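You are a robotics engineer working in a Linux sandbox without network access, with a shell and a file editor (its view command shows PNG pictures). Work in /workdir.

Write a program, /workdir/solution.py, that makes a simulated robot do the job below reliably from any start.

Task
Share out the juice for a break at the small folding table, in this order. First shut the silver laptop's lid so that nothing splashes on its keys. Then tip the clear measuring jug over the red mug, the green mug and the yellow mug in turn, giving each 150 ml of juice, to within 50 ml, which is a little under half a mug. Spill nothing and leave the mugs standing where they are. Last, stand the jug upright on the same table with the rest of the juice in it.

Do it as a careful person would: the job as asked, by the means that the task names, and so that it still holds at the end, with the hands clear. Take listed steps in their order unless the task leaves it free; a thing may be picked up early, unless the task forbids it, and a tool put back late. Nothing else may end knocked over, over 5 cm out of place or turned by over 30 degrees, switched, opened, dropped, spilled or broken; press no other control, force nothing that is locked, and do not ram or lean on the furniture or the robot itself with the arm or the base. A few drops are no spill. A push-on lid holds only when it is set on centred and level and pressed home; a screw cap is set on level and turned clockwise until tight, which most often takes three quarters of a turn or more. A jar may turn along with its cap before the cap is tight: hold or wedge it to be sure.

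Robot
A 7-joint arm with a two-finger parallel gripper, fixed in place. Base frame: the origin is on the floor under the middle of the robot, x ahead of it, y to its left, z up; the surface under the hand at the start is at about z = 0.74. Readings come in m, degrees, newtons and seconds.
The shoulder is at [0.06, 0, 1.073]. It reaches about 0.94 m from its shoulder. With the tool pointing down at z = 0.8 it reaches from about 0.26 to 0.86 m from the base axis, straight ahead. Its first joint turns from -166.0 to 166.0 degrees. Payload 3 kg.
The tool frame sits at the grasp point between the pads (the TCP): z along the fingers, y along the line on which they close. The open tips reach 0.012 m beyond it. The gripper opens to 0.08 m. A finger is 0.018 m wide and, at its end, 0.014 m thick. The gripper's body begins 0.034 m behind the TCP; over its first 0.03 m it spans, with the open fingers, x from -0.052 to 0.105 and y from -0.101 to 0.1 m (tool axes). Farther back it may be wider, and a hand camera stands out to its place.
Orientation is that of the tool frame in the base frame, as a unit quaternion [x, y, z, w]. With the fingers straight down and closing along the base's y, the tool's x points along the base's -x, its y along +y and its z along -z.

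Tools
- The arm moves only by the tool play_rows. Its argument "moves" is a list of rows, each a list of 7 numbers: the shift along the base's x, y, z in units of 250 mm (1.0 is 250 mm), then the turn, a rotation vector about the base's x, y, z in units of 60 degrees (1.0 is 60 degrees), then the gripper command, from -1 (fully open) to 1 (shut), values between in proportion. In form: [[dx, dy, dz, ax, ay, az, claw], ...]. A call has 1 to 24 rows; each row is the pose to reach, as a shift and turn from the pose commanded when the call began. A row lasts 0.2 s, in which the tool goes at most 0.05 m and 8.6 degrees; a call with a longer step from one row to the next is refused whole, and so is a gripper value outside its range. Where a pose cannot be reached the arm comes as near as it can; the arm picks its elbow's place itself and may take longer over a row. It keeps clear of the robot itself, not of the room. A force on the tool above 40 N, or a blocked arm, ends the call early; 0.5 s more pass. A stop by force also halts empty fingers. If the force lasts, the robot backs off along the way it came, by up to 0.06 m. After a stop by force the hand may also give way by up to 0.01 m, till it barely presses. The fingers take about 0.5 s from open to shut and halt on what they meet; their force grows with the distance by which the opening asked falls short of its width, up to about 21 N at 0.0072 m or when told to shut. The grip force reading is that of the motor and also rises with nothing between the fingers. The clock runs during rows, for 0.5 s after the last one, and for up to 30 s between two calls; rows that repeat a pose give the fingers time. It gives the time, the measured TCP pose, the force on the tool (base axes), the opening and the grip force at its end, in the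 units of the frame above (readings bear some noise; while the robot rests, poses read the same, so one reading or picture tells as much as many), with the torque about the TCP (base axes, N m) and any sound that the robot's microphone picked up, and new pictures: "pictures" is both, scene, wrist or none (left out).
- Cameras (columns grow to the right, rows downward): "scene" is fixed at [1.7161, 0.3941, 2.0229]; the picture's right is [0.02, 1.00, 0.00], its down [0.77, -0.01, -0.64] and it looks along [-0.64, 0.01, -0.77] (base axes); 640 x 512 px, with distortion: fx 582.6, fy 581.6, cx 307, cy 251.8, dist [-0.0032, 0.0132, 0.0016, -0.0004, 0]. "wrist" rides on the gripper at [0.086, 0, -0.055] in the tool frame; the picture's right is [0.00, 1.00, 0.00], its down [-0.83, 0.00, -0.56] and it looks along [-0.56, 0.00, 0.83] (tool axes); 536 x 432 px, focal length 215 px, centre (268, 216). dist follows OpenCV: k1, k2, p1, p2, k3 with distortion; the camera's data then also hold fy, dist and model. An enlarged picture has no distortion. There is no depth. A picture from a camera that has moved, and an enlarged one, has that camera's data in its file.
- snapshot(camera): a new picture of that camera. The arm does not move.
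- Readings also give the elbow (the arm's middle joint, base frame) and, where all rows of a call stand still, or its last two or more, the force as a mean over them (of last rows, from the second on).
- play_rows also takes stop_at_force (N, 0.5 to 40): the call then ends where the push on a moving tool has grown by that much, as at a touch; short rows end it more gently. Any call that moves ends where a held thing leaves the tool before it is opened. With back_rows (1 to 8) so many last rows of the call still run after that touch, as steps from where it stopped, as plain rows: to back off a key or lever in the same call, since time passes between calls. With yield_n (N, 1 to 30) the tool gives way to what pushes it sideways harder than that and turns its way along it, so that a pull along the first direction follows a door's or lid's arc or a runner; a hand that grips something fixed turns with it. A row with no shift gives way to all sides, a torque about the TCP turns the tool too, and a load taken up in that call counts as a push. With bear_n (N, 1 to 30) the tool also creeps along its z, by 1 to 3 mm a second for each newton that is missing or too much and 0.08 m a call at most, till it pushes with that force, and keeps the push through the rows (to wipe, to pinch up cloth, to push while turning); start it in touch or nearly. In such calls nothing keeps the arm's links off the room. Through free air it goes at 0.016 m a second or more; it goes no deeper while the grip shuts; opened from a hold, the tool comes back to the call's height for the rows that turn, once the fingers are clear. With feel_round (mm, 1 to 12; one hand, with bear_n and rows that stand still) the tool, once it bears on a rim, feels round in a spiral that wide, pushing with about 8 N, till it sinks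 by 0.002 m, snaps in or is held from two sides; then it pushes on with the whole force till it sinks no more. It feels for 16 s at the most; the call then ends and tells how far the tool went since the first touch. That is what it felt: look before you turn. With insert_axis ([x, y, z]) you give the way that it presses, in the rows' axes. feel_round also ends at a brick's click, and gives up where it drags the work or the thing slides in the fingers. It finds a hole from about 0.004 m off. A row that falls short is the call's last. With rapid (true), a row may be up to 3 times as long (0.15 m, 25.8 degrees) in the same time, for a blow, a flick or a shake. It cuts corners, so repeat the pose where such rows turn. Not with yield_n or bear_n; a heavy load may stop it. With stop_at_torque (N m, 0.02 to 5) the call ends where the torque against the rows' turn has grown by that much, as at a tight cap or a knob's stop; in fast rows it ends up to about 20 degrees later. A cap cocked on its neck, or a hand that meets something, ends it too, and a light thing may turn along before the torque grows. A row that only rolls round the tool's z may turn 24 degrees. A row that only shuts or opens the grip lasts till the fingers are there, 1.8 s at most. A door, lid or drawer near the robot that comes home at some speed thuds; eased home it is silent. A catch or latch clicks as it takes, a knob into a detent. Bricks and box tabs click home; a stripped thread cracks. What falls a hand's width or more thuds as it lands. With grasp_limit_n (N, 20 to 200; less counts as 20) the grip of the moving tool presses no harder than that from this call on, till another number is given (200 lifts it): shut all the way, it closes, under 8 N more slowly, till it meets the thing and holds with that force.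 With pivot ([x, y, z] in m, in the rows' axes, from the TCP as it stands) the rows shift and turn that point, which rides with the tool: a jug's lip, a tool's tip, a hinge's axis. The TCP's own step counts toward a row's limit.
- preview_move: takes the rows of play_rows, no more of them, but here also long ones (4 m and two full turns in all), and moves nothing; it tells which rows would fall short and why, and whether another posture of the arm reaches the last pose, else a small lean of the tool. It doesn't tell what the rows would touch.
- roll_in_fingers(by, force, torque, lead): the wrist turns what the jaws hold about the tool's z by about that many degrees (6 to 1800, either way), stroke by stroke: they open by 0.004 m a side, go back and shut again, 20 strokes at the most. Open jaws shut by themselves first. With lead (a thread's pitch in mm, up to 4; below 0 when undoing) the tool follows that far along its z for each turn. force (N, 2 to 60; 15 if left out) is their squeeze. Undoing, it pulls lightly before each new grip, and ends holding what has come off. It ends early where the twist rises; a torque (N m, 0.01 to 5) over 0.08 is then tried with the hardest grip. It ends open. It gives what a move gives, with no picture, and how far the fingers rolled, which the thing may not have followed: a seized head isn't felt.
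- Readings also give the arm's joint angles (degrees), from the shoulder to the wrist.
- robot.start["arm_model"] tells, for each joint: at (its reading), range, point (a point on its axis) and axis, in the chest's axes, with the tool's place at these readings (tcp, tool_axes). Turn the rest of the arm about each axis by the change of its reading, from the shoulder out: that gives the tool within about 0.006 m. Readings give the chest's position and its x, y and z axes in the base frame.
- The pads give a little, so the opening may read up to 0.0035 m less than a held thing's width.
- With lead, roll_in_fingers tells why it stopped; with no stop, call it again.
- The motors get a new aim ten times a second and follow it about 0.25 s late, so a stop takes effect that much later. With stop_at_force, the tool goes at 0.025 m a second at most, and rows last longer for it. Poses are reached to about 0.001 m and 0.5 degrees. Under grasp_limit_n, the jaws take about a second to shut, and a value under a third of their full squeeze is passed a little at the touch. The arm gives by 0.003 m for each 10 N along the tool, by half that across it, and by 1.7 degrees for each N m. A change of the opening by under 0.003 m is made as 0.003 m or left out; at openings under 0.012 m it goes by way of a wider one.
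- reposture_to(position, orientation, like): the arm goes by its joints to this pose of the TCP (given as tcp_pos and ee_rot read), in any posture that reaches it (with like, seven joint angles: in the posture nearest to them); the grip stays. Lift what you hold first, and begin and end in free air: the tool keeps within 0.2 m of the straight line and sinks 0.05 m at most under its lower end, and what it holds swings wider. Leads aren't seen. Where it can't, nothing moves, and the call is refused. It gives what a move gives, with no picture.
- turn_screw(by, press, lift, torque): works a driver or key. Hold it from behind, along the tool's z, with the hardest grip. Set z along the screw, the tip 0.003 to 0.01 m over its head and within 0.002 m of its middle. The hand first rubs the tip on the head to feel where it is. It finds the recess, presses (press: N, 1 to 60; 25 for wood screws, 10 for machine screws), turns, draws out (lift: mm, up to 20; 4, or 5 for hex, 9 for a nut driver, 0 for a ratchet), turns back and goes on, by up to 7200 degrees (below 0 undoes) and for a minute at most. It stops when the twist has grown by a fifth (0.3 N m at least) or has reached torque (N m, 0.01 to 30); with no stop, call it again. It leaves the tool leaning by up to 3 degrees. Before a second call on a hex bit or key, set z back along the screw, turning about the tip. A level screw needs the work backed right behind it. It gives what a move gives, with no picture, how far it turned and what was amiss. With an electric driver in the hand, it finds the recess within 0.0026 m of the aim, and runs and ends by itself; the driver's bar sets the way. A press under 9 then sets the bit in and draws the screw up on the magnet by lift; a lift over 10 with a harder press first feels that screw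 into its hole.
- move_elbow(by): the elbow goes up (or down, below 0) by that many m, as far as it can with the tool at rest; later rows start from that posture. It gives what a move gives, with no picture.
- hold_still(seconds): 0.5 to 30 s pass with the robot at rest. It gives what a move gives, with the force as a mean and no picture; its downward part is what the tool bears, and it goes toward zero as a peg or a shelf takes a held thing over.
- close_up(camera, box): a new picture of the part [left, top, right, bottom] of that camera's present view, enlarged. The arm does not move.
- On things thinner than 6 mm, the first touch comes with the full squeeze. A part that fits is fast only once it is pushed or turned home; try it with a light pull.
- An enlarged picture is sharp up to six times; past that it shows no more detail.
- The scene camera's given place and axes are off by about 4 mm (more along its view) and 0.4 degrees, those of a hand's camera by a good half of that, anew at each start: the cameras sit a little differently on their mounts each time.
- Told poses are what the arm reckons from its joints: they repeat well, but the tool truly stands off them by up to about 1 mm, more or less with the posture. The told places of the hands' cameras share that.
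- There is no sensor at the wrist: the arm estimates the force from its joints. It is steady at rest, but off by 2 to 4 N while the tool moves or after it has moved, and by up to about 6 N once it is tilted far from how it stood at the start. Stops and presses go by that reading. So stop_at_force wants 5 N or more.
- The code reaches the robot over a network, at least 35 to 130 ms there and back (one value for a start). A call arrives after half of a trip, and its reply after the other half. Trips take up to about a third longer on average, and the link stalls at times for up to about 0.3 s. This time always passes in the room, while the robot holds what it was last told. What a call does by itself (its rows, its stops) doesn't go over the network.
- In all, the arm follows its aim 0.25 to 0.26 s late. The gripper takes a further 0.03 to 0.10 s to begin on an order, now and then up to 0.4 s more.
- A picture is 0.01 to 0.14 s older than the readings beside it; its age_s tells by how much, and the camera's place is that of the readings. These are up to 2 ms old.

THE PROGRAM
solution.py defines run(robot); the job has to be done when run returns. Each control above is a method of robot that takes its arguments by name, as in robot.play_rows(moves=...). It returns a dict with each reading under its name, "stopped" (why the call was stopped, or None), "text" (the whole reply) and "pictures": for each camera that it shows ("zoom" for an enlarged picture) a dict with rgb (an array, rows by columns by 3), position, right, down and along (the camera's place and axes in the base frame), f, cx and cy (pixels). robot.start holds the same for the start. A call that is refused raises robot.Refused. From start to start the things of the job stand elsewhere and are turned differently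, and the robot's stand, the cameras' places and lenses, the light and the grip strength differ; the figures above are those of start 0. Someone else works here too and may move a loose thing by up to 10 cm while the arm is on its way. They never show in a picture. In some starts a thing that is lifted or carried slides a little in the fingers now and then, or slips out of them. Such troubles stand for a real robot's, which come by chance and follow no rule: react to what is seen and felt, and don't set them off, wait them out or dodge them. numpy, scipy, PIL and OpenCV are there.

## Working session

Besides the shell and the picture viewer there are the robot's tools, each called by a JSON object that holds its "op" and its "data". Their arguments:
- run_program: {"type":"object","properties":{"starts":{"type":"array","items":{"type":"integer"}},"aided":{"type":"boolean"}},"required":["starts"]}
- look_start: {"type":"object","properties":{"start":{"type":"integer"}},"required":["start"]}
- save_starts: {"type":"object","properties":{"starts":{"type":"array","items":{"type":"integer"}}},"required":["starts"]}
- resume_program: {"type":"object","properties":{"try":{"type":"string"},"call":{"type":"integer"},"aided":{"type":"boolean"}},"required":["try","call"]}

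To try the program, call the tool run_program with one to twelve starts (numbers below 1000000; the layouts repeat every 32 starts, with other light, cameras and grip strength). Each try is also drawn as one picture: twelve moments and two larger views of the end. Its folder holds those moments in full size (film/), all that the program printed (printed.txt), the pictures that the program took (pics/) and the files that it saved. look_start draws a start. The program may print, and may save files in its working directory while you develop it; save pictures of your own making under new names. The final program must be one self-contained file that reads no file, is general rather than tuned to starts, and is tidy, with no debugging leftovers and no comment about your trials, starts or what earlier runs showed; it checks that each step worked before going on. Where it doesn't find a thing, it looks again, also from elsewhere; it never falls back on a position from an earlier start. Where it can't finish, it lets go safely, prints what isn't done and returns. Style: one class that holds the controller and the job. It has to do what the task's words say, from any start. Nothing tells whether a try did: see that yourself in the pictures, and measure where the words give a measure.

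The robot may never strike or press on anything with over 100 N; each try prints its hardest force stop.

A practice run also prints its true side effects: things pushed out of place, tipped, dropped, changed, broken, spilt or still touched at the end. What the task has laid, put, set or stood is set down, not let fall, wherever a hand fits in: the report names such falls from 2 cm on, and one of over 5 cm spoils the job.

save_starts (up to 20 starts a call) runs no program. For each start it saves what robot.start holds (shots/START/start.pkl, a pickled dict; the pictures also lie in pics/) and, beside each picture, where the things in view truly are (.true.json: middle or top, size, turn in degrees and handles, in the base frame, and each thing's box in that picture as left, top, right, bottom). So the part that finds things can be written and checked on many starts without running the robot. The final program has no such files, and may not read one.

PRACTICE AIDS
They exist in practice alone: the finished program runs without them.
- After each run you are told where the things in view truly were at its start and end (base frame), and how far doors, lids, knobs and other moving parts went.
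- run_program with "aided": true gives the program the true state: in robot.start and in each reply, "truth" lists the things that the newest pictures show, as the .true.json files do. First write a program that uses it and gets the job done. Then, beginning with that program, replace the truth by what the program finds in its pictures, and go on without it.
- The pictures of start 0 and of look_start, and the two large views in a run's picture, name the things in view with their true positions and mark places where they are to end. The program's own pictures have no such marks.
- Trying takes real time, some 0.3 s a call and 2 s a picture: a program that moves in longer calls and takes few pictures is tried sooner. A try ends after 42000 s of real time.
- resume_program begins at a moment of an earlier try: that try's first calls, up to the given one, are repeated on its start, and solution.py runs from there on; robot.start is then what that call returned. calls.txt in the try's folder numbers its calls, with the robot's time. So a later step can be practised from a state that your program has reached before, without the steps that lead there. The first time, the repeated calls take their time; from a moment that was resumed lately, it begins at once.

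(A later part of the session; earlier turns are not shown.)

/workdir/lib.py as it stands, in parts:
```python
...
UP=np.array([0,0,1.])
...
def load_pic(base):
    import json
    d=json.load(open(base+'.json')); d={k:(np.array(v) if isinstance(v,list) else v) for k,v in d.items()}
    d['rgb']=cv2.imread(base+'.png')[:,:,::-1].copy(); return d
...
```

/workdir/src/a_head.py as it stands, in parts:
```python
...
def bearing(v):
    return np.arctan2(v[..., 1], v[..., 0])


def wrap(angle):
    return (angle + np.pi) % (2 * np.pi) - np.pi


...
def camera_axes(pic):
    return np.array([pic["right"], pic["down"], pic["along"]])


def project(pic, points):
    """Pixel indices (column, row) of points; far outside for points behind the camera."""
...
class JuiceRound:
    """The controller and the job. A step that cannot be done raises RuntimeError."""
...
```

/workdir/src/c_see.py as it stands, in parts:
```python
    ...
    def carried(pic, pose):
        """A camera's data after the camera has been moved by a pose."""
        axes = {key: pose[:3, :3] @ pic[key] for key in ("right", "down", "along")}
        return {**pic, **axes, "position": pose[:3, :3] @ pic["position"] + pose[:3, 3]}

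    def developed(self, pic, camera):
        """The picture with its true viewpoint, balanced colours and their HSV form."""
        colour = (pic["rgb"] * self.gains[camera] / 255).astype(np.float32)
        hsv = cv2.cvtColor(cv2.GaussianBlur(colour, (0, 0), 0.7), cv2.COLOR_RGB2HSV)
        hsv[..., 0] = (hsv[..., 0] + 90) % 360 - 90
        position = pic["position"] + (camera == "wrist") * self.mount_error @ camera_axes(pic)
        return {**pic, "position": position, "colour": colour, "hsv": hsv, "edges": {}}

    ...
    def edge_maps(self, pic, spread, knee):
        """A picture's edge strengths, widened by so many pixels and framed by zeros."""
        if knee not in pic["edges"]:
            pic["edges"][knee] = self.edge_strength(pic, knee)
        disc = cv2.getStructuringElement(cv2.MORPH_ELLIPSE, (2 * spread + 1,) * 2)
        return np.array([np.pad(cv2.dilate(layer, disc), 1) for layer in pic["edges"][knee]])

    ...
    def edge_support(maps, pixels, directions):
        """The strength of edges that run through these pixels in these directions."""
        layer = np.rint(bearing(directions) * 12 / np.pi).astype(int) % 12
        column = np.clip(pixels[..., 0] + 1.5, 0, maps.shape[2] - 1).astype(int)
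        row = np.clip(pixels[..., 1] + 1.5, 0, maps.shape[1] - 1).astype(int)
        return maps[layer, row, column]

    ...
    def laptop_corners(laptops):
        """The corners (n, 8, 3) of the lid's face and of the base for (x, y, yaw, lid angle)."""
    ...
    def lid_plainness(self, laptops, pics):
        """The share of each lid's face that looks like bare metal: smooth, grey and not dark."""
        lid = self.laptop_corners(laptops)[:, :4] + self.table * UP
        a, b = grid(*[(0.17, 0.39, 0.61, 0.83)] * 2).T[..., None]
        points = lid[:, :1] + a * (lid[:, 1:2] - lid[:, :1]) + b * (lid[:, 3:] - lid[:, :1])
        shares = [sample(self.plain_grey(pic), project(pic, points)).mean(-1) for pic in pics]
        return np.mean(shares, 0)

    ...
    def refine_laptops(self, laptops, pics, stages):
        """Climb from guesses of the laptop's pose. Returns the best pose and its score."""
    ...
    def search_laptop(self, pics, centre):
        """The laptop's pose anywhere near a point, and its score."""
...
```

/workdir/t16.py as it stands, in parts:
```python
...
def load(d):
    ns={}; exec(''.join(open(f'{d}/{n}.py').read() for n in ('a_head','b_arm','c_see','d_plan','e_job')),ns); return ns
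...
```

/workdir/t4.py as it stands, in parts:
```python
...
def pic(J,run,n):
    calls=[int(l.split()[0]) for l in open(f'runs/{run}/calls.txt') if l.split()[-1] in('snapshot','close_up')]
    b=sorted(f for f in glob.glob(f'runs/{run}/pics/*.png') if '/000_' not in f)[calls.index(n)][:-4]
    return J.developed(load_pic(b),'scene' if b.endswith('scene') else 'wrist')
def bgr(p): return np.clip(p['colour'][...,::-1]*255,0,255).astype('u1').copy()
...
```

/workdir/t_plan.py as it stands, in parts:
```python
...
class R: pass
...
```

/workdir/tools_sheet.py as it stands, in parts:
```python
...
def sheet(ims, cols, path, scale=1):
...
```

{"op": "run_program", "data": {"starts": [64,97,130,163,196,229,265,299,341,374,408,441]}}

```text
start 64: the program ran to its end; ended at 299 s after 236 calls; force stops 0; side effects: none; picture: runs/019_start64/film.png
truly, at the start (base frame, m): laptop lid middle [0.802, 0.504, 0.822], turned to 37.5 degrees (shut 0.0, open 125.0); measuring jug middle [0.269, 0.558, 0.812], turned -89.0 degrees; mug middle [0.542, 0.523, 0.787], turned -43.0 degrees; mug middle [0.566, 0.245, 0.787], turned 33.0 degrees; mug middle [0.373, 0.362, 0.787], turned 178.0 degrees; small folding table top [0.74, 0.44, 0.74], turned 180.0 degrees
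truly, at the end (base frame, m): laptop lid middle [0.8, 0.48, 0.757], turned to -0.0 degrees (shut 0.0, open 125.0); measuring jug middle [0.296, 0.543, 0.812], turned -75.0 degrees; mug middle [0.542, 0.523, 0.787], turned -43.0 degrees; mug middle [0.566, 0.245, 0.787], turned 33.0 degrees; mug middle [0.373, 0.362, 0.787], turned 178.0 degrees; small folding table top [0.74, 0.44, 0.74], turned 180.0 degrees
truly, parts that move: laptop lid turns from 0 (shut) to 125 (open) degrees: 37.5 at the start, -0 to 37.5 on the way, -0 at the end
The red mug holds about 149 ml.
The green mug holds about 130 ml.
The yellow mug holds about 153 ml.
All steps are done.

start 97: the program ran to its end; ended at 169 s after 139 calls; force stops 0; side effects: none; picture: runs/019_start97/film.png
truly, at the start (base frame, m): laptop lid middle [0.852, 0.454, 0.822], turned to 37.5 degrees (shut 0.0, open 125.0); measuring jug middle [0.383, 0.551, 0.812], turned -7.0 degrees; mug middle [0.607, 0.547, 0.787], turned -106.0 degrees; mug middle [0.511, 0.333, 0.787], turned 115.0 degrees; mug middle [0.323, 0.36, 0.787], turned -4.0 degrees; small folding table top [0.79, 0.39, 0.74], turned 180.0 degrees
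truly, at the end (base frame, m): laptop lid middle [0.85, 0.429, 0.757], turned to -0.0 degrees (shut 0.0, open 125.0); measuring jug middle [0.384, 0.515, 0.812], turned -105.0 degrees; mug middle [0.607, 0.547, 0.787], turned -106.0 degrees; mug middle [0.511, 0.333, 0.787], turned 115.0 degrees; mug middle [0.323, 0.36, 0.787], turned -4.0 degrees
truly, parts that move: laptop lid turns from 0 (shut) to 125 (open) degrees: 37.5 at the start, -0 to 37.5 on the way, -0 at the end; mesh office chair backrest turns from 0 (shut) to 18 (open) degrees: -0 at the start, -0 to -0 on the way, -0 at the end
The red mug holds about 122 ml.
The green mug holds about 148 ml.
The yellow mug holds about 151 ml.
All steps are done.

start 130: the program ran to its end; ended at 163 s after 127 calls; force stops 0; side effects: none; picture: runs/019_start130/film.png
truly, at the start (base frame, m): laptop lid middle [0.802, 0.455, 0.822], turned to 37.5 degrees (shut 0.0, open 125.0); measuring jug middle [0.287, 0.592, 0.812], turned -4.0 degrees; mug middle [0.49, 0.416, 0.787], turned -2.0 degrees; mug middle [0.466, 0.25, 0.787], turned -26.0 degrees; mug middle [0.265, 0.238, 0.787], turned -85.0 degrees; small folding table top [0.74, 0.39, 0.74], turned -180.0 degrees
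truly, at the end (base frame, m): laptop lid middle [0.8, 0.43, 0.757], turned to -0.0 degrees (shut 0.0, open 125.0); measuring jug middle [0.283, 0.55, 0.812], turned -90.0 degrees; mug middle [0.49, 0.416, 0.787], turned -2.0 degrees; mug middle [0.466, 0.25, 0.787], turned -26.0 degrees; mug middle [0.265, 0.238, 0.787], turned -85.0 degrees; small folding table top [0.74, 0.39, 0.74], turned -180.0 degrees; far studio speaker middle [-0.13, 0.59, 1.025], turned 150.0 degrees
truly, parts that move: laptop lid turns from 0 (shut) to 125 (open) degrees: 37.5 at the start, -0 to 37.5 on the way, -0 at the end; mesh office chair backrest turns from 0 (shut) to 18 (open) degrees: -0 at the start, -0 to -0 on the way, -0 at the end
The red mug holds about 164 ml.
The green mug holds about 154 ml.
The yellow mug holds about 149 ml.
All steps are done.

start 163: the program ran to its end; ended at 197 s after 156 calls; force stops 0; side effects: none; picture: runs/019_start163/film.png
truly, at the start (base frame, m): laptop lid middle [0.802, 0.505, 0.822], turned to 37.5 degrees (shut 0.0, open 125.0); measuring jug middle [0.286, 0.567, 0.812], turned 166.0 degrees; mug middle [0.461, 0.594, 0.787], turned 66.0 degrees; mug middle [0.525, 0.294, 0.787], turned 115.0 degrees; mug middle [0.369, 0.417, 0.787], turned 163.0 degrees; small folding table top [0.74, 0.44, 0.74], turned -180.0 degrees
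truly, at the end (base frame, m): laptop lid middle [0.8, 0.48, 0.757], turned to -0.0 degrees (shut 0.0, open 125.0); measuring jug middle [0.321, 0.533, 0.812], turned -121.0 degrees; mug middle [0.461, 0.594, 0.787], turned 66.0 degrees; mug middle [0.525, 0.294, 0.787], turned 115.0 degrees; mug middle [0.369, 0.417, 0.787], turned 163.0 degrees; small folding table top [0.74, 0.44, 0.74], turned -180.0 degrees
truly, parts that move: laptop lid turns from 0 (shut) to 125 (open) degrees: 37.5 at the start, -0 to 37.5 on the way, -0 at the end; far studio speaker level knob turns from 0 (shut) to 120 (open) degrees: 60 at the start, 60 to 60 on the way, 60 at the end
The red mug holds about 162 ml.
The green mug holds about 157 ml.
The yellow mug holds about 132 ml.
All steps are done.

start 196: the program ran to its end; ended at 453 s after 358 calls; force stops 0; side effects: none; picture: runs/019_start196/film.png
truly, at the start (base frame, m): laptop lid middle [0.802, 0.505, 0.822], turned to 37.5 degrees (shut 0.0, open 125.0); measuring jug middle [0.316, 0.607, 0.812], turned 158.0 degrees; mug middle [0.542, 0.524, 0.787], turned -89.0 degrees; mug middle [0.693, 0.256, 0.787], turned -37.0 degrees; mug middle [0.304, 0.354, 0.787], turned -23.0 degrees; small folding table top [0.74, 0.44, 0.74], turned -180.0 degrees
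truly, at the end (base frame, m): laptop lid middle [0.8, 0.48, 0.757], turned to -0.0 degrees (shut 0.0, open 125.0); measuring jug middle [0.335, 0.57, 0.812], turned -150.0 degrees; mug middle [0.543, 0.524, 0.787], turned -89.0 degrees; mug middle [0.693, 0.256, 0.787], turned -37.0 degrees; mug middle [0.304, 0.354, 0.787], turned -23.0 degrees; small folding table top [0.74, 0.44, 0.74], turned -180.0 degrees; far studio speaker middle [-0.13, 0.64, 1.025], turned 150.0 degrees
truly, parts that move: laptop lid turns from 0 (shut) to 125 (open) degrees: 37.5 at the start, -0 to 37.5 on the way, -0 at the end; mesh office chair backrest turns from 0 (shut) to 18 (open) degrees: -0 at the start, -0 to -0 on the way, -0 at the end
The red mug holds about 158 ml.
The green mug holds about 147 ml.
The yellow mug holds about 140 ml.
All steps are done.

start 229: the program ran to its end; ended at 179 s after 140 calls; force stops 0; side effects: none; picture: runs/019_start229/film.png
truly, at the start (base frame, m): laptop lid middle [0.852, 0.455, 0.822], turned to 37.5 degrees (shut 0.0, open 125.0); measuring jug middle [0.355, 0.481, 0.812], turned -110.0 degrees; mug middle [0.543, 0.488, 0.787], turned 22.0 degrees; mug middle [0.63, 0.22, 0.787], turned 144.0 degrees; mug middle [0.367, 0.215, 0.787], turned -4.0 degrees; small folding table top [0.79, 0.39, 0.74], turned -180.0 degrees
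truly, at the end (base frame, m): laptop lid middle [0.85, 0.43, 0.757], turned to -0.0 degrees (shut 0.0, open 125.0); measuring jug middle [0.375, 0.455, 0.812], turned -90.0 degrees; mug middle [0.543, 0.488, 0.787], turned 22.0 degrees; mug middle [0.63, 0.22, 0.787], turned 144.0 degrees; mug middle [0.367, 0.215, 0.787], turned -4.0 degrees; small folding table top [0.79, 0.39, 0.74], turned -180.0 degrees
truly, parts that move: laptop lid turns from 0 (shut) to 125 (open) degrees: 37.5 at the start, -0 to 37.5 on the way, -0 at the end
The red mug holds about 123 ml.
The green mug holds about 156 ml.
The yellow mug holds about 146 ml.
All steps are done.

start 265: the program ran to its end; ended at 368 s after 289 calls; force stops 0; side effects: none; picture: runs/019_start265/film.png
truly, at the start (base frame, m): laptop lid middle [0.802, 0.454, 0.822], turned to 37.5 degrees (shut 0.0, open 125.0); measuring jug middle [0.328, 0.465, 0.812], turned -12.0 degrees; mug middle [0.533, 0.605, 0.787], turned 30.0 degrees; mug middle [0.536, 0.286, 0.787], turned 108.0 degrees; mug middle [0.351, 0.231, 0.787], turned -175.0 degrees; small folding table top [0.74, 0.39, 0.74], turned 180.0 degrees
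truly, at the end (base frame, m): laptop lid middle [0.8, 0.43, 0.757], turned to -0.0 degrees (shut 0.0, open 125.0); measuring jug middle [0.339, 0.434, 0.812], turned -75.0 degrees; mug middle [0.533, 0.605, 0.787], turned 30.0 degrees; mug middle [0.536, 0.286, 0.787], turned 108.0 degrees; mug middle [0.351, 0.231, 0.787], turned -175.0 degrees; small folding table top [0.74, 0.39, 0.74], turned 180.0 degrees
truly, parts that move: laptop lid turns from 0 (shut) to 125 (open) degrees: 37.5 at the start, -0 to 37.5 on the way, -0 at the end; mesh office chair backrest turns from 0 (shut) to 18 (open) degrees: -0 at the start, -0 to -0 on the way, -0 at the end
The red mug holds about 195 ml.
The green mug holds about 137 ml.
The yellow mug holds about 140 ml.
All steps are done.

start 299: the program ran to its end; ended at 224 s after 177 calls; force stops 0; side effects: none; picture: runs/019_start299/film.png
truly, at the start (base frame, m): laptop lid middle [0.802, 0.404, 0.822], turned to 37.5 degrees (shut 0.0, open 125.0); measuring jug middle [0.256, 0.517, 0.812], turned -79.0 degrees; mug middle [0.545, 0.446, 0.787], turned -109.0 degrees; mug middle [0.545, 0.293, 0.787], turned -118.0 degrees; mug middle [0.316, 0.309, 0.787], turned 7.0 degrees; small folding table top [0.74, 0.34, 0.74], turned 180.0 degrees
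truly, at the end (base frame, m): laptop lid middle [0.8, 0.38, 0.757], turned to -0.0 degrees (shut 0.0, open 125.0); measuring jug middle [0.282, 0.497, 0.812], turned -76.0 degrees; mug middle [0.545, 0.446, 0.787], turned -109.0 degrees; mug middle [0.545, 0.293, 0.787], turned -118.0 degrees; mug middle [0.316, 0.309, 0.787], turned 7.0 degrees; small folding table top [0.74, 0.34, 0.74], turned 180.0 degrees; far studio speaker middle [-0.13, 0.54, 1.025], turned 150.0 degrees
truly, parts that move: laptop lid turns from 0 (shut) to 125 (open) degrees: 37.5 at the start, -0 to 37.5 on the way, -0 at the end
The red mug holds about 125 ml.
The green mug holds about 147 ml.
The yellow mug holds about 141 ml.
All steps are done.

start 341: the program ran to its end; ended at 242 s after 190 calls; force stops 0; side effects: none; picture: runs/019_start341/film.png
truly, at the start (base frame, m): laptop lid middle [0.802, 0.504, 0.822], turned to 37.5 degrees (shut 0.0, open 125.0); measuring jug middle [0.298, 0.469, 0.812], turned 57.0 degrees; mug middle [0.467, 0.647, 0.787], turned 158.0 degrees; mug middle [0.567, 0.349, 0.787], turned 180.0 degrees; mug middle [0.389, 0.307, 0.787], turned 178.0 degrees; small folding table top [0.74, 0.44, 0.74], turned 180.0 degrees; far studio speaker level knob middle [-0.165, 0.499, 1.11], turned to 60.0 degrees (shut 0.0, open 120.0); far studio speaker middle [-0.13, 0.64, 1.025], turned 150.0 degrees; far studio speaker power switch middle [-0.235, 0.544, 1.12], slid to 0.014 (shut 0.0, open 0.014)
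truly, at the end (base frame, m): laptop lid middle [0.802, 0.504, 0.822], turned to 37.5 degrees (shut 0.0, open 125.0); measuring jug middle [0.328, 0.434, 0.812], turned -45.0 degrees; mug middle [0.467, 0.647, 0.787], turned 158.0 degrees; mug middle [0.567, 0.349, 0.787], turned 180.0 degrees; mug middle [0.389, 0.307, 0.787], turned 178.0 degrees; small folding table top [0.74, 0.44, 0.74], turned 180.0 degrees
truly, parts that move: laptop lid turns from 0 (shut) to 125 (open) degrees: 37.5 at the start, 37.5 to 37.5 on the way, 37.5 at the end; far studio speaker level knob turns from 0 (shut) to 120 (open) degrees: 60 at the start, 60 to 60 on the way, 60 at the end; far studio speaker power switch slides from 0 (shut) to 14 (open) mm: 14 at the start, 14 to 14 on the way, 14 at the end; mesh office chair backrest turns from 0 (shut) to 18 (open) degrees: -0 at the start, -0 to -0 on the way, -0 at the end
The red mug holds about 180 ml.
The green mug holds about 141 ml.
The yellow mug holds about 135 ml.
All steps are done.

start 374: the program ran to its end; ended at 251 s after 207 calls; force stops 0; side effects: none; picture: runs/019_start374/film.png
truly, at the start (base frame, m): laptop lid middle [0.802, 0.504, 0.822], turned to 37.5 degrees (shut 0.0, open 125.0); measuring jug middle [0.33, 0.498, 0.812], turned 173.0 degrees; mug middle [0.509, 0.497, 0.787], turned -142.0 degrees; mug middle [0.456, 0.346, 0.787], turned -110.0 degrees; mug middle [0.275, 0.301, 0.787], turned -142.0 degrees; small folding table top [0.74, 0.44, 0.74], turned 180.0 degrees
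truly, at the end (base frame, m): laptop lid middle [0.8, 0.48, 0.757], turned to -0.0 degrees (shut 0.0, open 125.0); measuring jug middle [0.368, 0.46, 0.812], turned -74.0 degrees; mug middle [0.509, 0.497, 0.787], turned -142.0 degrees; mug middle [0.456, 0.346, 0.787], turned -110.0 degrees; mug middle [0.275, 0.301, 0.787], turned -142.0 degrees; small folding table top [0.74, 0.44, 0.74], turned 180.0 degrees
truly, parts that move: laptop lid turns from 0 (shut) to 125 (open) degrees: 37.5 at the start, -0 to 37.5 on the way, -0 at the end
The red mug holds about 168 ml.
The green mug holds about 164 ml.
The yellow mug holds about 137 ml.
All steps are done.

start 408: the program ran to its end; ended at 167 s after 127 calls; force stops 0; side effects: none; picture: runs/019_start408/film.png
truly, at the start (base frame, m): laptop lid middle [0.802, 0.504, 0.822], turned to 37.5 degrees (shut 0.0, open 125.0); measuring jug middle [0.288, 0.508, 0.812], turned 159.0 degrees; mug middle [0.521, 0.569, 0.787], turned 61.0 degrees; mug middle [0.473, 0.268, 0.787], turned -134.0 degrees; mug middle [0.319, 0.259, 0.787], turned 82.0 degrees; small folding table top [0.74, 0.44, 0.74], turned 180.0 degrees
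truly, at the end (base frame, m): laptop lid middle [0.8, 0.48, 0.757], turned to -0.0 degrees (shut 0.0, open 125.0); measuring jug middle [0.312, 0.47, 0.812], turned -135.0 degrees; mug middle [0.521, 0.569, 0.787], turned 61.0 degrees; mug middle [0.473, 0.268, 0.787], turned -134.0 degrees; mug middle [0.319, 0.259, 0.787], turned 82.0 degrees; small folding table top [0.74, 0.44, 0.74], turned 180.0 degrees
truly, parts that move: laptop lid turns from 0 (shut) to 125 (open) degrees: 37.5 at the start, -0 to 37.5 on the way, -0 at the end
The red mug holds about 151 ml.
The green mug holds about 158 ml.
The yellow mug holds about 143 ml.
All steps are done.

start 441: the program ran to its end; ended at 272 s after 224 calls; force stops 0; side effects: none; picture: runs/019_start441/film.png
truly, at the start (base frame, m): laptop lid middle [0.802, 0.454, 0.822], turned to 37.5 degrees (shut 0.0, open 125.0); measuring jug middle [0.312, 0.42, 0.812], turned 6.0 degrees; mug middle [0.531, 0.515, 0.787], turned 84.0 degrees; mug middle [0.48, 0.281, 0.787], turned 180.0 degrees; mug middle [0.312, 0.208, 0.787], turned 144.0 degrees; small folding table top [0.74, 0.39, 0.74], turned 180.0 degrees
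truly, at the end (base frame, m): laptop lid middle [0.8, 0.43, 0.757], turned to -0.0 degrees (shut 0.0, open 125.0); measuring jug middle [0.331, 0.392, 0.812], turned -58.0 degrees; mug middle [0.531, 0.515, 0.787], turned 84.0 degrees; mug middle [0.48, 0.281, 0.787], turned 180.0 degrees; mug middle [0.312, 0.208, 0.787], turned 144.0 degrees; small folding table top [0.74, 0.39, 0.74], turned 180.0 degrees
truly, parts that move: laptop lid turns from 0 (shut) to 125 (open) degrees: 37.5 at the start, -0 to 37.5 on the way, -0 at the end
The red mug holds about 128 ml.
The green mug holds about 169 ml.
The yellow mug holds about 134 ml.
All steps are done.
```

View /workdir/runs/019_start341/film.png

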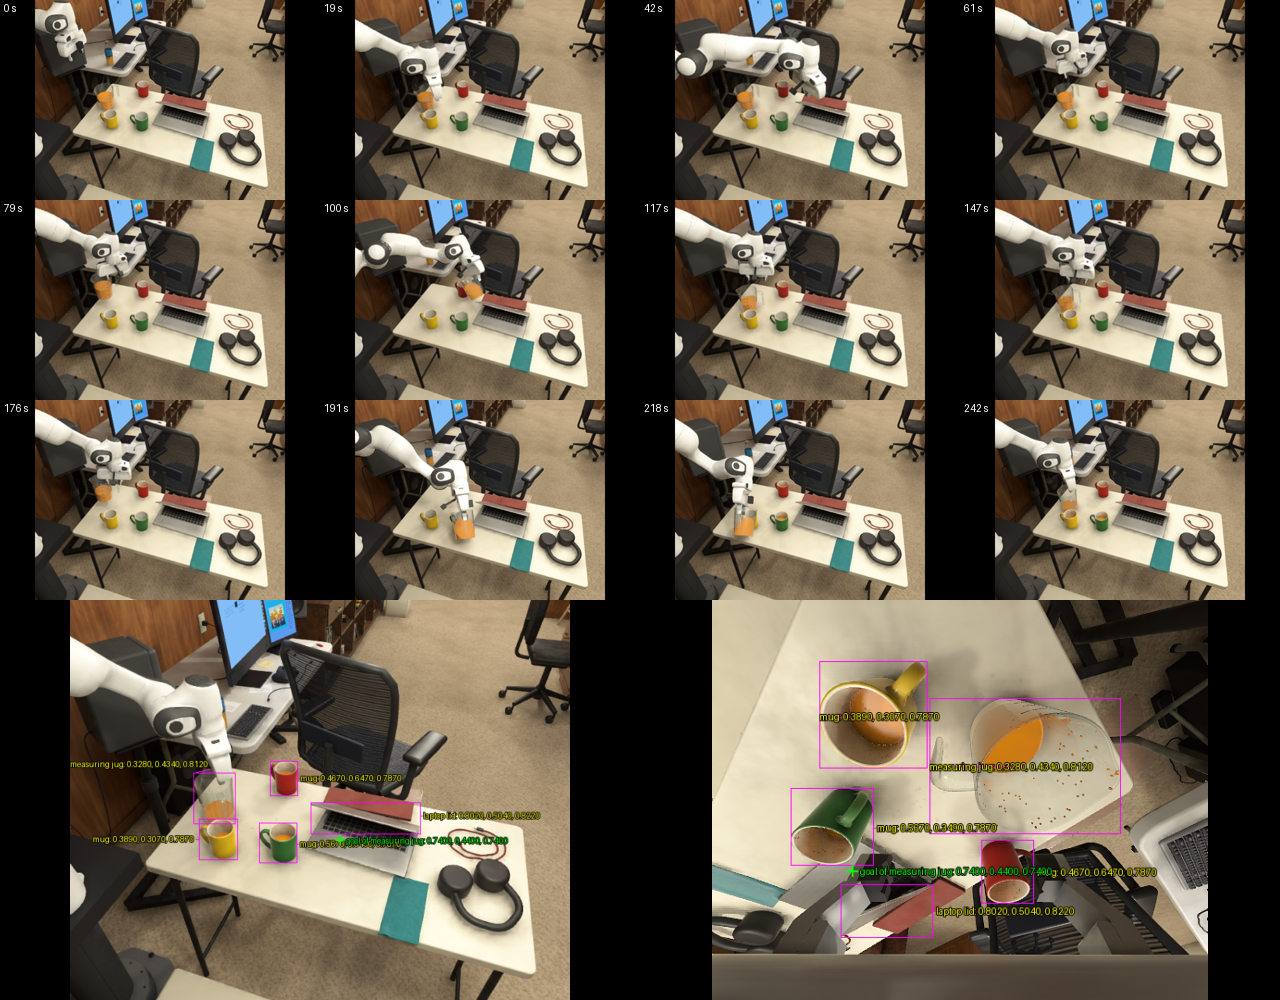

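```bash
cd /workdir && head -45 runs/019_start341/calls.txt | tr '\n' ';'; ls runs/019_start341 runs/019_start341/pics | head -60 | tr '\n' ' '; cat lib.py | head -30; cat tools_sheet.py
```

```text
1 1.4 s preview_move;2 4.2 s play_rows;3 4.2 s snapshot;4 4.3 s snapshot;5 8.7 s preview_move;6 12.8 s play_rows;7 12.9 s close_up;8 13.1 s preview_move;9 16.9 s play_rows;10 17.0 s close_up;11 17.2 s preview_move;12 19.2 s play_rows;13 19.3 s close_up;14 19.5 s preview_move;15 21.9 s play_rows;16 22.0 s snapshot;17 22.1 s snapshot;18 22.6 s preview_move;19 25.0 s play_rows;20 26.1 s play_rows;21 30.1 s play_rows;22 34.1 s play_rows;23 36.0 s play_rows;24 38.0 s play_rows;25 40.0 s play_rows;26 42.3 s play_rows;27 42.5 s preview_move;28 44.6 s play_rows;29 44.7 s snapshot;30 44.8 s preview_move;31 46.8 s play_rows;32 46.9 s snapshot;33 47.4 s preview_move;34 51.7 s play_rows;35 51.8 s close_up;36 52.0 s preview_move;37 55.0 s play_rows;38 55.0 s close_up;39 57.8 s preview_move;40 60.6 s play_rows;41 60.7 s snapshot;42 61.9 s play_rows;43 62.0 s snapshot;44 65.3 s play_rows;45 68.1 s play_rows;runs/019_start341: calls.txt film film.png pics printed.txt solution.py  runs/019_start341/pics: 000_scene.json 000_scene.png 000_wrist.json 000_wrist.png 003_wrist.json 003_wrist.png 004_scene.json 004_scene.png 008_zoom.json 008_zoom.png 011_zoom.json 011_zoom.png 015_zoom.json 015_zoom.png 018_wrist.json 018_wrist.png 019_wrist.json 019_wrist.png 035_wrist.json 035_wrist.png 038_wrist.json 038_wrist.png 042_zoom.json 042_zoom.png 046_zoom.json 046_zoom.png 050_wrist.json 050_wrist.png 052_wrist.json 052_wrist.png 057_wrist.json 057_wrist.png 059_wrist.json 059_wrist.png 062_wrist.json 062_wrist.png 064_wrist.json 064_wrist.png 066_wrist.json 066_wrist.png 069_wrist.json 069_wrist.png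 071_wrist.json 071_wrist.png 073_wrist.json 073_wrist.png 074_wrist.json 074_wrist.png 075_scene.json 075_scene.png 078_zoom.json import numpy as np, cv2, pickle
from scipy.spatial.transform import Rotation as Rot
def rv(v): return Rot.from_rotvec(v).as_matrix()
def unit(v): v=np.asarray(v,float); return v/np.linalg.norm(v)
def frame(z,x):
    z=unit(z); x=np.asarray(x,float); x=unit(x-z*(x@z)); return np.c_[x,np.cross(z,x),z]
def hdir(a): return np.array([np.cos(a),np.sin(a),0.])
UP=np.array([0,0,1.])
class Arm:
    def __init__(s,start):
        m=start['arm_model']; A=np.array(start['chest axes']).T; c=np.array(start['chest position'])
        s.q0=np.radians(m['at']); s.lim=np.radians(m['range'])
        s.pt=np.array(m['point'])@A.T+c; ax=np.array(m['axis'])@A.T; s.ax=ax/np.linalg.norm(ax,axis=1)[:,None]
        s.tcp=A@m['tcp']+c; s.R=Rot.from_matrix(A@np.array(m['tool_axes']).T).as_matrix()
    def fk(s,q):
        Rs=Rot.from_rotvec(s.ax*(q-s.q0)[:,None]).as_matrix()
        R=np.eye(3); t=np.zeros(3); P=[];A=[]
        for i in range(7):
            P.append(R@s.pt[i]+t); A.append(R@s.ax[i])
            t=t+R@(s.pt[i]-Rs[i]@s.pt[i]); R=R@Rs[i]
        return R@s.tcp+t,R@s.R,np.array(P),np.array(A)
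    def ik(s,p,R,q,n=60):
        q=q.copy()
        for _ in range(n):
            t,T,P,A=s.fk(q); e=np.r_[p-t,0.3*Rot.from_matrix(R@T.T).as_rotvec()]
            if np.linalg.norm(e)<3e-4: return q,True
            J=np.r_[np.cross(A,t-P).T,0.3*A.T]
            d=J.T@np.linalg.solve(J@J.T+1e-3*np.eye(6),e); d*=min(1,0.4/np.abs(d).max())
            q=np.clip(q+d,s.lim[:,0]+.03,s.lim[:,1]-.03)
        return q,False
import sys, numpy as np, cv2, pickle, json
def sheet(ims, cols, path, scale=1):
    h=max(i.shape[0] for i in ims); w=max(i.shape[1] for i in ims)
    rows=(len(ims)+cols-1)//cols
    S=np.zeros((rows*h,cols*w,3),np.uint8)
    for k,i in enumerate(ims):
        S[k//cols*h:k//cols*h+i.shape[0],k%cols*w:k%cols*w+i.shape[1]]=i
    if scale!=1: S=cv2.resize(S,None,fx=scale,fy=scale,interpolation=cv2.INTER_AREA if scale<1 else cv2.INTER_CUBIC)
    cv2.imwrite(path,S)
```

```bash
cd /workdir && grep -n "def load_pic" -A12 lib.py; cat > t17.py <<'EOF'
from t4 import *
def boot(run):
    r=R(); st=pickle.load(open('shots/0/start.pkl','rb')); w=load_pic(f'runs/{run}/pics/000_wrist'); s=load_pic(f'runs/{run}/pics/000_scene')
    w0=st['pictures']['wrist']; J0=JuiceRound(type('r',(),{'start':st}))
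    told=J0.carried(w0,np.linalg.inv(J0.aim))
    Rm=Rotation.from_matrix(camera_axes(w).T@np.linalg.inv(camera_axes(told).T)); 
    st=dict(st,pictures={'scene':s,'wrist':w},ee_rot=Rm.as_quat(),tcp_pos=w['position']-Rm.as_matrix()@told['position'])
    r.start=st; return JuiceRound(r)
def draw(J,p,L,c=(255,0,0),im=None):
    im=bgr(p) if im is None else im; px=project(p,J.laptop_corners(L[None])[0]+J.table*UP)
    cv2.polylines(im,[np.rint(px[:4]).astype('i4')],True,c,1); cv2.polylines(im,[np.rint(px[4:]).astype('i4')],True,c,1); return im
if __name__=='__main__':
    run='019_start341'; J=boot(run); print(J.mount_error,J.gains)
    P=lambda n:pic(J,run,n)
    T=np.array([0.8,0.587,-np.pi/2,np.radians(37.5)])
    pics=[P(3),P(4)]; L,s=J.search_laptop(pics,np.array([.43,.41,.74])); print(L,s); ims=[draw(J,p,T,(0,255,0),draw(J,p,L)) for p in pics]
    for a in ((16,17),(29,32)):
        pics=[P(n) for n in a]
        sc=np.random.default_rng(0).normal(size=(80, 4)) * [0.02, 0.02, 0.1, 0.1]; stages=((3, 0.008, 20), (1, 0.002, 5), (0, 0.0007, 1))
        L,s=J.refine_laptops(L+sc,pics,stages); print(L,s,J.refine_laptops(T+sc,pics,stages)); ims+=[draw(J,p,L) for p in pics]; L[3]=0
    sheet(ims,3,'v/a.png',.9)
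EOF
python t17.py
```

```text
71:def load_pic(base):
72-    import json
73-    d=json.load(open(base+'.json')); d={k:(np.array(v) if isinstance(v,list) else v) for k,v in d.items()}
74-    d['rgb']=cv2.imread(base+'.png')[:,:,::-1].copy(); return d
75-def proj(pic,P):
76-    c=np.asarray(P)-pic['position']; z=c@pic['along']
77-    return np.stack([pic['cx']+pic['f']*(c@pic['right'])/z,pic['cy']+pic.get('fy',pic['f'])*(c@pic['down'])/z],-1)
78-def ray(pic,uv):
79-    uv=np.asarray(uv,float)
80-    return pic['along']+((uv[...,0]-pic['cx'])/pic['f'])[...,None]*pic['right']+((uv[...,1]-pic['cy'])/pic.get('fy',pic['f']))[...,None]*pic['down']
[-0.00104038 -0.00028216 -0.00449048] {'scene': array([0.85738832, 0.98422091, 1.22303922]), 'wrist': array([0.98184818, 0.95352564, 1.07207207])}
[0.76705404 0.14512437 1.57016416 1.39670607] 0.5790258284285664
[0.7381862  0.16979302 1.6070659  1.28930157] 0.5374817716911198 (array([ 0.80190737,  0.58425004, -1.64335988,  0.64260925]), np.float64(0.742116085646018))
[0.72757114 0.15995703 1.50969948 0.00242344] 0.5492955302554825 (array([ 0.80197343,  0.58218102, -1.64241409,  0.64377856]), np.float64(0.5222511562665104))
```

View /workdir/v/a.png

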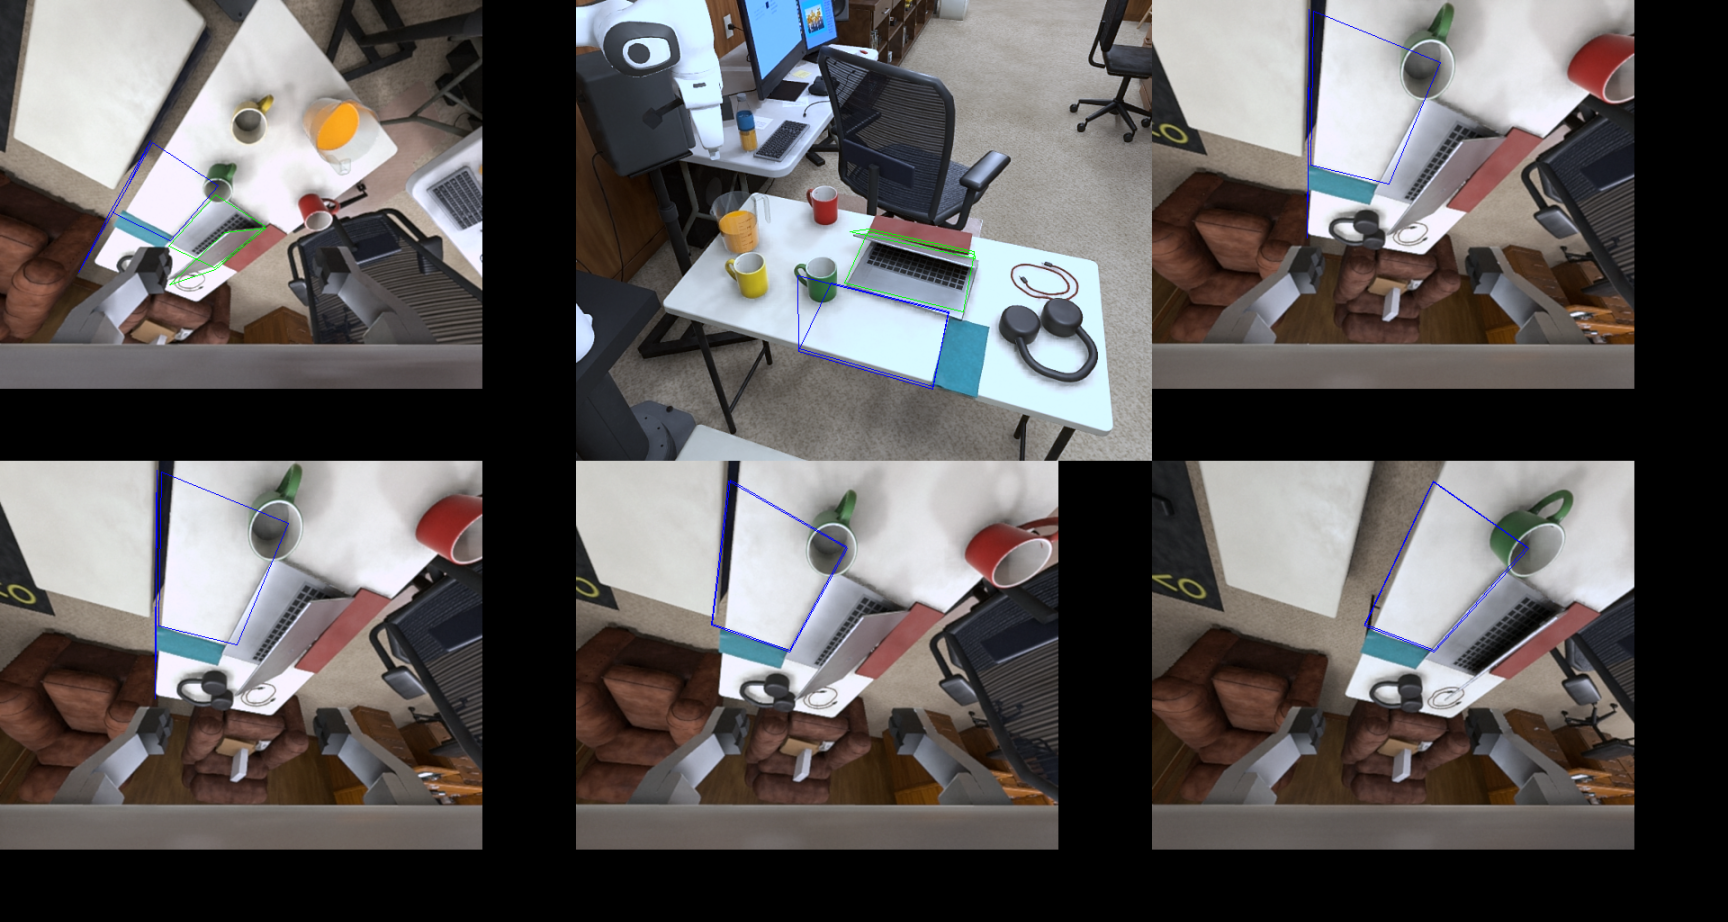

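```bash
cd /workdir && ls shots | wc -l; ls runs | tr '\n' ' '; echo; grep -h "refine_laptops" runs/01[68]_*/log.txt | sed -E 's/.*\], ([0-9.]+)\) ERR.*angle (.*) \(.*/\1 \2/' | awk '{print $1,$2}' | paste - - - | head -30; python - <<'EOF'
import json
print([t for t in json.load(open('/workdir/shots/21/pics/000_scene.true.json'))['things'] if 'laptop' in t['name']])
EOF
```

```text
32
003_start0 003_start1 003_start5 004_start1 005_start0 006_start0 007_start0 008_start0 009_start0 010_start0 011_start0 011_start1 012_start10 012_start2 012_start26 012_start31 013_start10 013_start2 013_start3 013_start31 013_start4 013_start5 013_start6 013_start7 014_start10 014_start31 014_start5 014_start7 015_start10 015_start11 015_start12 015_start31 015_start6 015_start7 015_start8 015_start9 016_start10 016_start12 016_start13 016_start20 016_start23 016_start28 016_start31 016_start6 016_start7 016_start8 017_start20 017_start28 017_start31 017_start6 017_start7 017_start8 018_start14 018_start15 018_start16 018_start17 018_start18 018_start19 018_start7 018_start8 019_start130 019_start163 019_start196 019_start229 019_start265 019_start299 019_start341 019_start374 019_start408 019_start441 019_start64 019_start97 
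0.8092 38.3/37.5	0.7536 37.1/37.5	0.7953 0.0/-0.0
0.7485 36.2/37.5	0.7476 36.5/37.5	0.7873 0.0/-0.0
0.7513 37.0/37.5	0.7406 36.4/37.5	0.8063 0.4/-0.0
0.7131 37.0/37.5	0.7557 36.3/37.5	0.8012 0.0/-0.0
0.6424 35.4/37.5	0.7458 37.4/37.5	0.7704 0.1/-0.0
0.7221 39.2/37.5	0.7482 36.8/37.5	0.7762 0.1/-0.0
0.6769 37.0/37.5	0.7159 37.0/37.5	0.8036 0.1/-0.0
0.7224 37.4/37.5	0.7313 36.5/37.5	0.8018 0.2/-0.0
0.7859 37.6/37.5	0.7866 37.1/37.5	0.8087 0.1/-0.0
0.7436 36.8/37.5	0.8018 38.1/37.5	0.7906 0.1/-0.0
0.7956 39.4/37.5	0.7785 36.4/37.5	0.7725 0.0/-0.0
0.7233 37.7/37.5	0.7626 36.5/37.5	0.7997 0.1/-0.0
0.7807 37.0/37.5	0.8176 37.6/37.5	0.8075 0.1/-0.0
0.7018 36.8/37.5	0.7868 37.1/37.5	0.7859 0.0/-0.0
0.7776 39.2/37.5	0.7622 37.9/37.5	0.8003 0.0/-0.0
0.7680 37.7/37.5	0.7707 36.7/37.5	0.7542 0.0/-0.0
0.7863 37.9/37.5	0.7618 36.3/37.5	0.8086 0.0/-0.0
0.7492 36.8/37.5	0.8264 38.0/37.5	0.7853 0.1/-0.0
[{'name': 'laptop lid', 'centre': [0.802, 0.504, 0.822], 'handles': [[0.796, 0.422, 0.886]], 'moves': 'turns', 'axis': [-1.0, 0.07, 0.0], 'pivot': [0.808, 0.587, 0.753], 'now': 37.5, 'shut_open': [0.0, 125.0], 'box': [126, 123, 251, 301]}]
```

```bash
cd /workdir && cat > t18.py <<'EOF'
from t17 import *
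import os
def truth(s):
    t=[t for t in json.load(open(f'shots/{s%32}/pics/000_scene.true.json'))['things'] if t['name']=='laptop lid'][0]
    a=np.array(t['axis']); d=np.array(t['handles'][0])-t['pivot']; n=np.cross(a,UP); n*=np.sign(n@d)
    return np.r_[t['pivot'][:2],bearing(n),np.radians(t['now'])]
def mugs(s):
    T=json.load(open(f'shots/{s%32}/pics/000_scene.true.json'))['things']
    return np.array([np.r_[t['centre'][:2],.74] for t in T if t['name'] in('mug','measuring jug')])
def runs():
    seen=set()
    for d in sorted(glob.glob('runs/01[5-9]_*')+glob.glob('runs/013_*')+glob.glob('runs/02*'),reverse=True):
        s=int(d.split('start')[1])
        if s in seen or not os.path.exists(d+'/pics/003_wrist.png'): continue
        seen.add(s); yield d[5:],s
def wrists(J,run):
    f=sorted(glob.glob(f'runs/{run}/pics/*_wrist.png'))[1:6]; sc=sorted(glob.glob(f'runs/{run}/pics/*_scene.png'))[1]
    return [J.developed(load_pic(b[:-4]),'wrist') for b in f],J.developed(load_pic(sc[:-4]),'scene')
def edges(J,L,pics,spread=1):
    out=[]
    for p in pics:
        px=project(p,J.laptop_corners(L[None])+J.table*UP); st=px[:,[0,1,2,3,5,4,6],None]; sd=px[:,[1,2,3,0,6,5,7],None]-st
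        out.append(J.edge_support(J.edge_maps(p,spread,.015),st+(np.arange(14)[:,None]+.5)/14*sd,sd).mean(-1)[0])
    return np.array(out)
def near(L,T): return np.linalg.norm(L[:2]-T[:2])<.03 and abs(wrap(L[2]-T[2]))<.15 and abs(L[3]-T[3])<.15
if __name__=='__main__':
    np.set_printoptions(precision=2,suppress=True,linewidth=200)
    sc=np.random.default_rng(0).normal(size=(80, 4)) * [0.02, 0.02, 0.1, 0.1]; stages=((3, 0.008, 20), (1, 0.002, 5), (0, 0.0007, 1))
    for run,s in runs():
        J=boot(run); W,S=wrists(J,run); T=truth(s); o=f'{run:14s}'
        for pics,T in (([W[0],S],T),(W[1:3],T),(W[3:5],T*[1,1,1,0])):
            L,x=J.refine_laptops(T+sc*.4,pics,stages); o+=f' | {x:.2f} {"" if near(L,T) else "OFF"} {edges(J,L,pics).mean(0)} p{J.lid_plainness(L[None],pics)[0]:.2f}'
        print(o,flush=True)
    run='019_start341'; J=boot(run); W,S=wrists(J,run)
    for pics,L in (([W[0],S],[0.76705404,0.14512437,1.57016416,1.39670607]),(W[1:3],[0.7381862,0.16979302,1.6070659,1.28930157]),(W[3:5],[0.72757114,0.15995703,1.50969948,0.00242344])): print(edges(J,np.array(L),pics),J.lid_plainness(np.array([L]),pics))
EOF
time python t18.py
```

```text
019_start97    | 0.66  [0.51 0.59 0.55 0.61 0.51 0.5  0.07] p0.95 | 0.79  [0.64 0.75 0.75 0.73 0.57 0.5  0.2 ] p1.00 | 0.80  [0.81 0.78 0.48 0.68 0.78 0.81 0.42] p1.00
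019_start64    | 0.73  [0.65 0.7  0.75 0.62 0.71 0.57 0.16] p0.93 | 0.75  [0.65 0.74 0.71 0.73 0.78 0.58 0.25] p0.91 | 0.80  [0.78 0.77 0.53 0.69 0.77 0.78 0.49] p1.00
019_start441   | 0.71  [0.72 0.65 0.7  0.58 0.49 0.47 0.09] p0.93 | 0.76  [0.68 0.66 0.69 0.71 0.59 0.62 0.2 ] p0.94 | 0.80  [0.79 0.77 0.48 0.68 0.76 0.78 0.42] p1.00
019_start408   | 0.66  [0.8  0.64 0.54 0.59 0.56 0.47 0.55] p0.80 | 0.70  [0.74 0.74 0.65 0.73 0.77 0.56 0.31] p0.79 | 0.80  [0.79 0.78 0.53 0.68 0.77 0.79 0.5 ] p1.00
019_start374   | 0.73  [0.77 0.67 0.7  0.66 0.6  0.46 0.46] p0.92 | 0.72  [0.73 0.72 0.67 0.72 0.6  0.59 0.25] p0.85 | 0.78  [0.77 0.72 0.46 0.69 0.71 0.77 0.42] p1.00
019_start341   | 0.46  [0.61 0.64 0.52 0.66 0.56 0.46 0.4 ] p0.44 | 0.74  [0.81 0.71 0.63 0.69 0.67 0.38 0.36] p0.87 | 0.47  [0.42 0.52 0.52 0.67 0.64 0.4  0.48] p0.38
019_start299   | 0.71  [0.75 0.58 0.72 0.58 0.5  0.49 0.14] p0.91 | 0.79  [0.69 0.69 0.76 0.74 0.75 0.48 0.19] p0.98 | 0.80  [0.81 0.79 0.51 0.66 0.78 0.81 0.44] p1.00
019_start265   | 0.56  [0.46 0.57 0.54 0.56 0.32 0.5  0.03] p0.85 | 0.74  [0.59 0.75 0.63 0.71 0.75 0.55 0.2 ] p0.95 | 0.80  [0.79 0.77 0.5  0.66 0.76 0.78 0.43] p1.00
019_start229   | 0.69  [0.78 0.67 0.56 0.65 0.59 0.46 0.48] p0.79 | 0.80  [0.73 0.74 0.76 0.75 0.49 0.53 0.17] p1.00 | 0.80  [0.81 0.77 0.51 0.66 0.77 0.82 0.43] p1.00
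019_start196   | 0.69  [0.56 0.67 0.61 0.64 0.63 0.32 0.4 ] p0.91 | 0.81  [0.74 0.72 0.77 0.71 0.47 0.46 0.15] p1.00 | 0.77  [0.77 0.71 0.46 0.68 0.7  0.77 0.43] p1.00
019_start163   | 0.55  [0.7  0.68 0.19 0.61 0.58 0.47 0.3 ] p0.72 | 0.74  [0.59 0.69 0.68 0.73 0.7  0.54 0.22] p0.94 | 0.80  [0.78 0.75 0.5  0.68 0.75 0.78 0.4 ] p1.00
019_start130   | 0.63  [0.7  0.59 0.55 0.69 0.28 0.35 0.55] p0.77 | 0.74  [0.75 0.77 0.67 0.74 0.77 0.64 0.31] p0.84 | 0.81  [0.8  0.79 0.51 0.71 0.79 0.8  0.44] p1.00
018_start8     | 0.67  [0.71 0.55 0.55 0.59 0.64 0.38 0.43] p0.93 | 0.82  [0.77 0.72 0.77 0.75 0.78 0.54 0.09] p1.00 | 0.78  [0.76 0.8  0.48 0.72 0.79 0.77 0.46] p1.00
018_start7     | 0.72  [0.81 0.68 0.69 0.64 0.59 0.67 0.22] p0.87 | 0.80  [0.68 0.78 0.71 0.76 0.56 0.66 0.25] p0.99 | 0.81  [0.81 0.81 0.54 0.65 0.8  0.81 0.48] p1.00
018_start19    | 0.72  [0.77 0.71 0.57 0.59 0.31 0.36 0.46] p0.95 | 0.78  [0.69 0.69 0.77 0.73 0.62 0.51 0.19] p0.98 | 0.76  [0.78 0.72 0.37 0.65 0.72 0.78 0.34] p1.00
018_start18    | 0.72  [0.75 0.66 0.7  0.54 0.55 0.51 0.12] p0.94 | 0.76  [0.67 0.73 0.69 0.68 0.76 0.6  0.26] p0.92 | 0.81  [0.79 0.77 0.52 0.69 0.76 0.79 0.48] p1.00
018_start17    | 0.62  [0.73 0.72 0.52 0.63 0.57 0.5  0.43] p0.72 | 0.79  [0.7  0.71 0.76 0.7  0.45 0.48 0.16] p1.00 | 0.79  [0.77 0.76 0.47 0.69 0.76 0.77 0.42] p1.00
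018_start16    | 0.72  [0.78 0.59 0.69 0.64 0.49 0.56 0.12] p0.90 | 0.82  [0.8  0.82 0.66 0.79 0.78 0.6  0.23] p0.99 | 0.81  [0.83 0.79 0.51 0.69 0.79 0.83 0.39] p1.00
018_start15    | 0.66  [0.8  0.62 0.5  0.63 0.42 0.62 0.22] p0.86 | 0.76  [0.65 0.77 0.72 0.74 0.79 0.56 0.29] p0.92 | 0.81  [0.8  0.8  0.53 0.67 0.8  0.8  0.51] p1.00
018_start14    | 0.74  [0.78 0.65 0.75 0.51 0.39 0.5  0.17] p0.99 | 0.79  [0.69 0.73 0.76 0.74 0.6  0.49 0.21] p0.99 | 0.79  [0.79 0.75 0.51 0.69 0.75 0.79 0.46] p1.00
016_start6     | 0.64  [0.78 0.65 0.52 0.61 0.4  0.66 0.24] p0.86 | 0.73  [0.76 0.72 0.68 0.72 0.74 0.59 0.28] p0.82 | 0.80  [0.79 0.78 0.52 0.65 0.78 0.79 0.47] p1.00
016_start31    | 0.62  [0.75 0.55 0.66 0.61 0.21 0.64 0.27] p0.77 | 0.71  [0.75 0.7  0.65 0.71 0.58 0.58 0.25] p0.85 | 0.80  [0.78 0.77 0.48 0.7  0.77 0.78 0.42] p1.00
016_start28    | 0.66  [0.68 0.6  0.67 0.48 0.45 0.51 0.08] p0.93 | 0.75  [0.64 0.7  0.72 0.72 0.57 0.55 0.22] p0.95 | 0.78  [0.77 0.73 0.41 0.7  0.73 0.76 0.36] p1.00
016_start23    | 0.56  [0.78 0.51 0.6  0.57 0.46 0.55 0.21] p0.65 | 0.73  [0.61 0.74 0.68 0.73 0.73 0.6  0.25] p0.91 | 0.77  [0.78 0.75 0.5  0.67 0.74 0.78 0.49] p1.00
016_start20    | 0.62  [0.5  0.7  0.59 0.67 0.7  0.5  0.07] p0.76 | 0.75  [0.68 0.8  0.65 0.78 0.74 0.6  0.25] p0.91 | 0.81  [0.81 0.81 0.52 0.69 0.8  0.81 0.48] p1.00
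016_start13    | 0.69  [0.78 0.65 0.65 0.66 0.6  0.43 0.53] p0.83 | 0.75  [0.56 0.74 0.7  0.66 0.76 0.54 0.23] p0.98 | 0.81  [0.79 0.79 0.48 0.7  0.78 0.79 0.37] p1.00
016_start12    | 0.68  [0.76 0.59 0.6  0.6  0.42 0.5  0.14] p0.91 | 0.76  [0.76 0.71 0.68 0.72 0.67 0.61 0.27] p0.92 | 0.79  [0.79 0.77 0.49 0.69 0.77 0.79 0.46] p1.00
[[0.61 0.48 0.31 0.27 0.35 0.1  0.05]
 [0.69 0.57 0.14 0.61 0.5  0.73 0.02]] [0.75]
[[0.75 0.7  0.85 0.69 0.36 0.59 0.02]
 [0.75 0.69 0.85 0.69 0.36 0.6  0.02]] [0.37]
[[0.73 0.57 0.05 0.69 0.56 0.69 0.05]
 [0.66 0.32 0.03 0.21 0.56 0.55 0.03]] [0.95]
real	0m38.400s
user	0m38.047s
sys	0m0.471s
```

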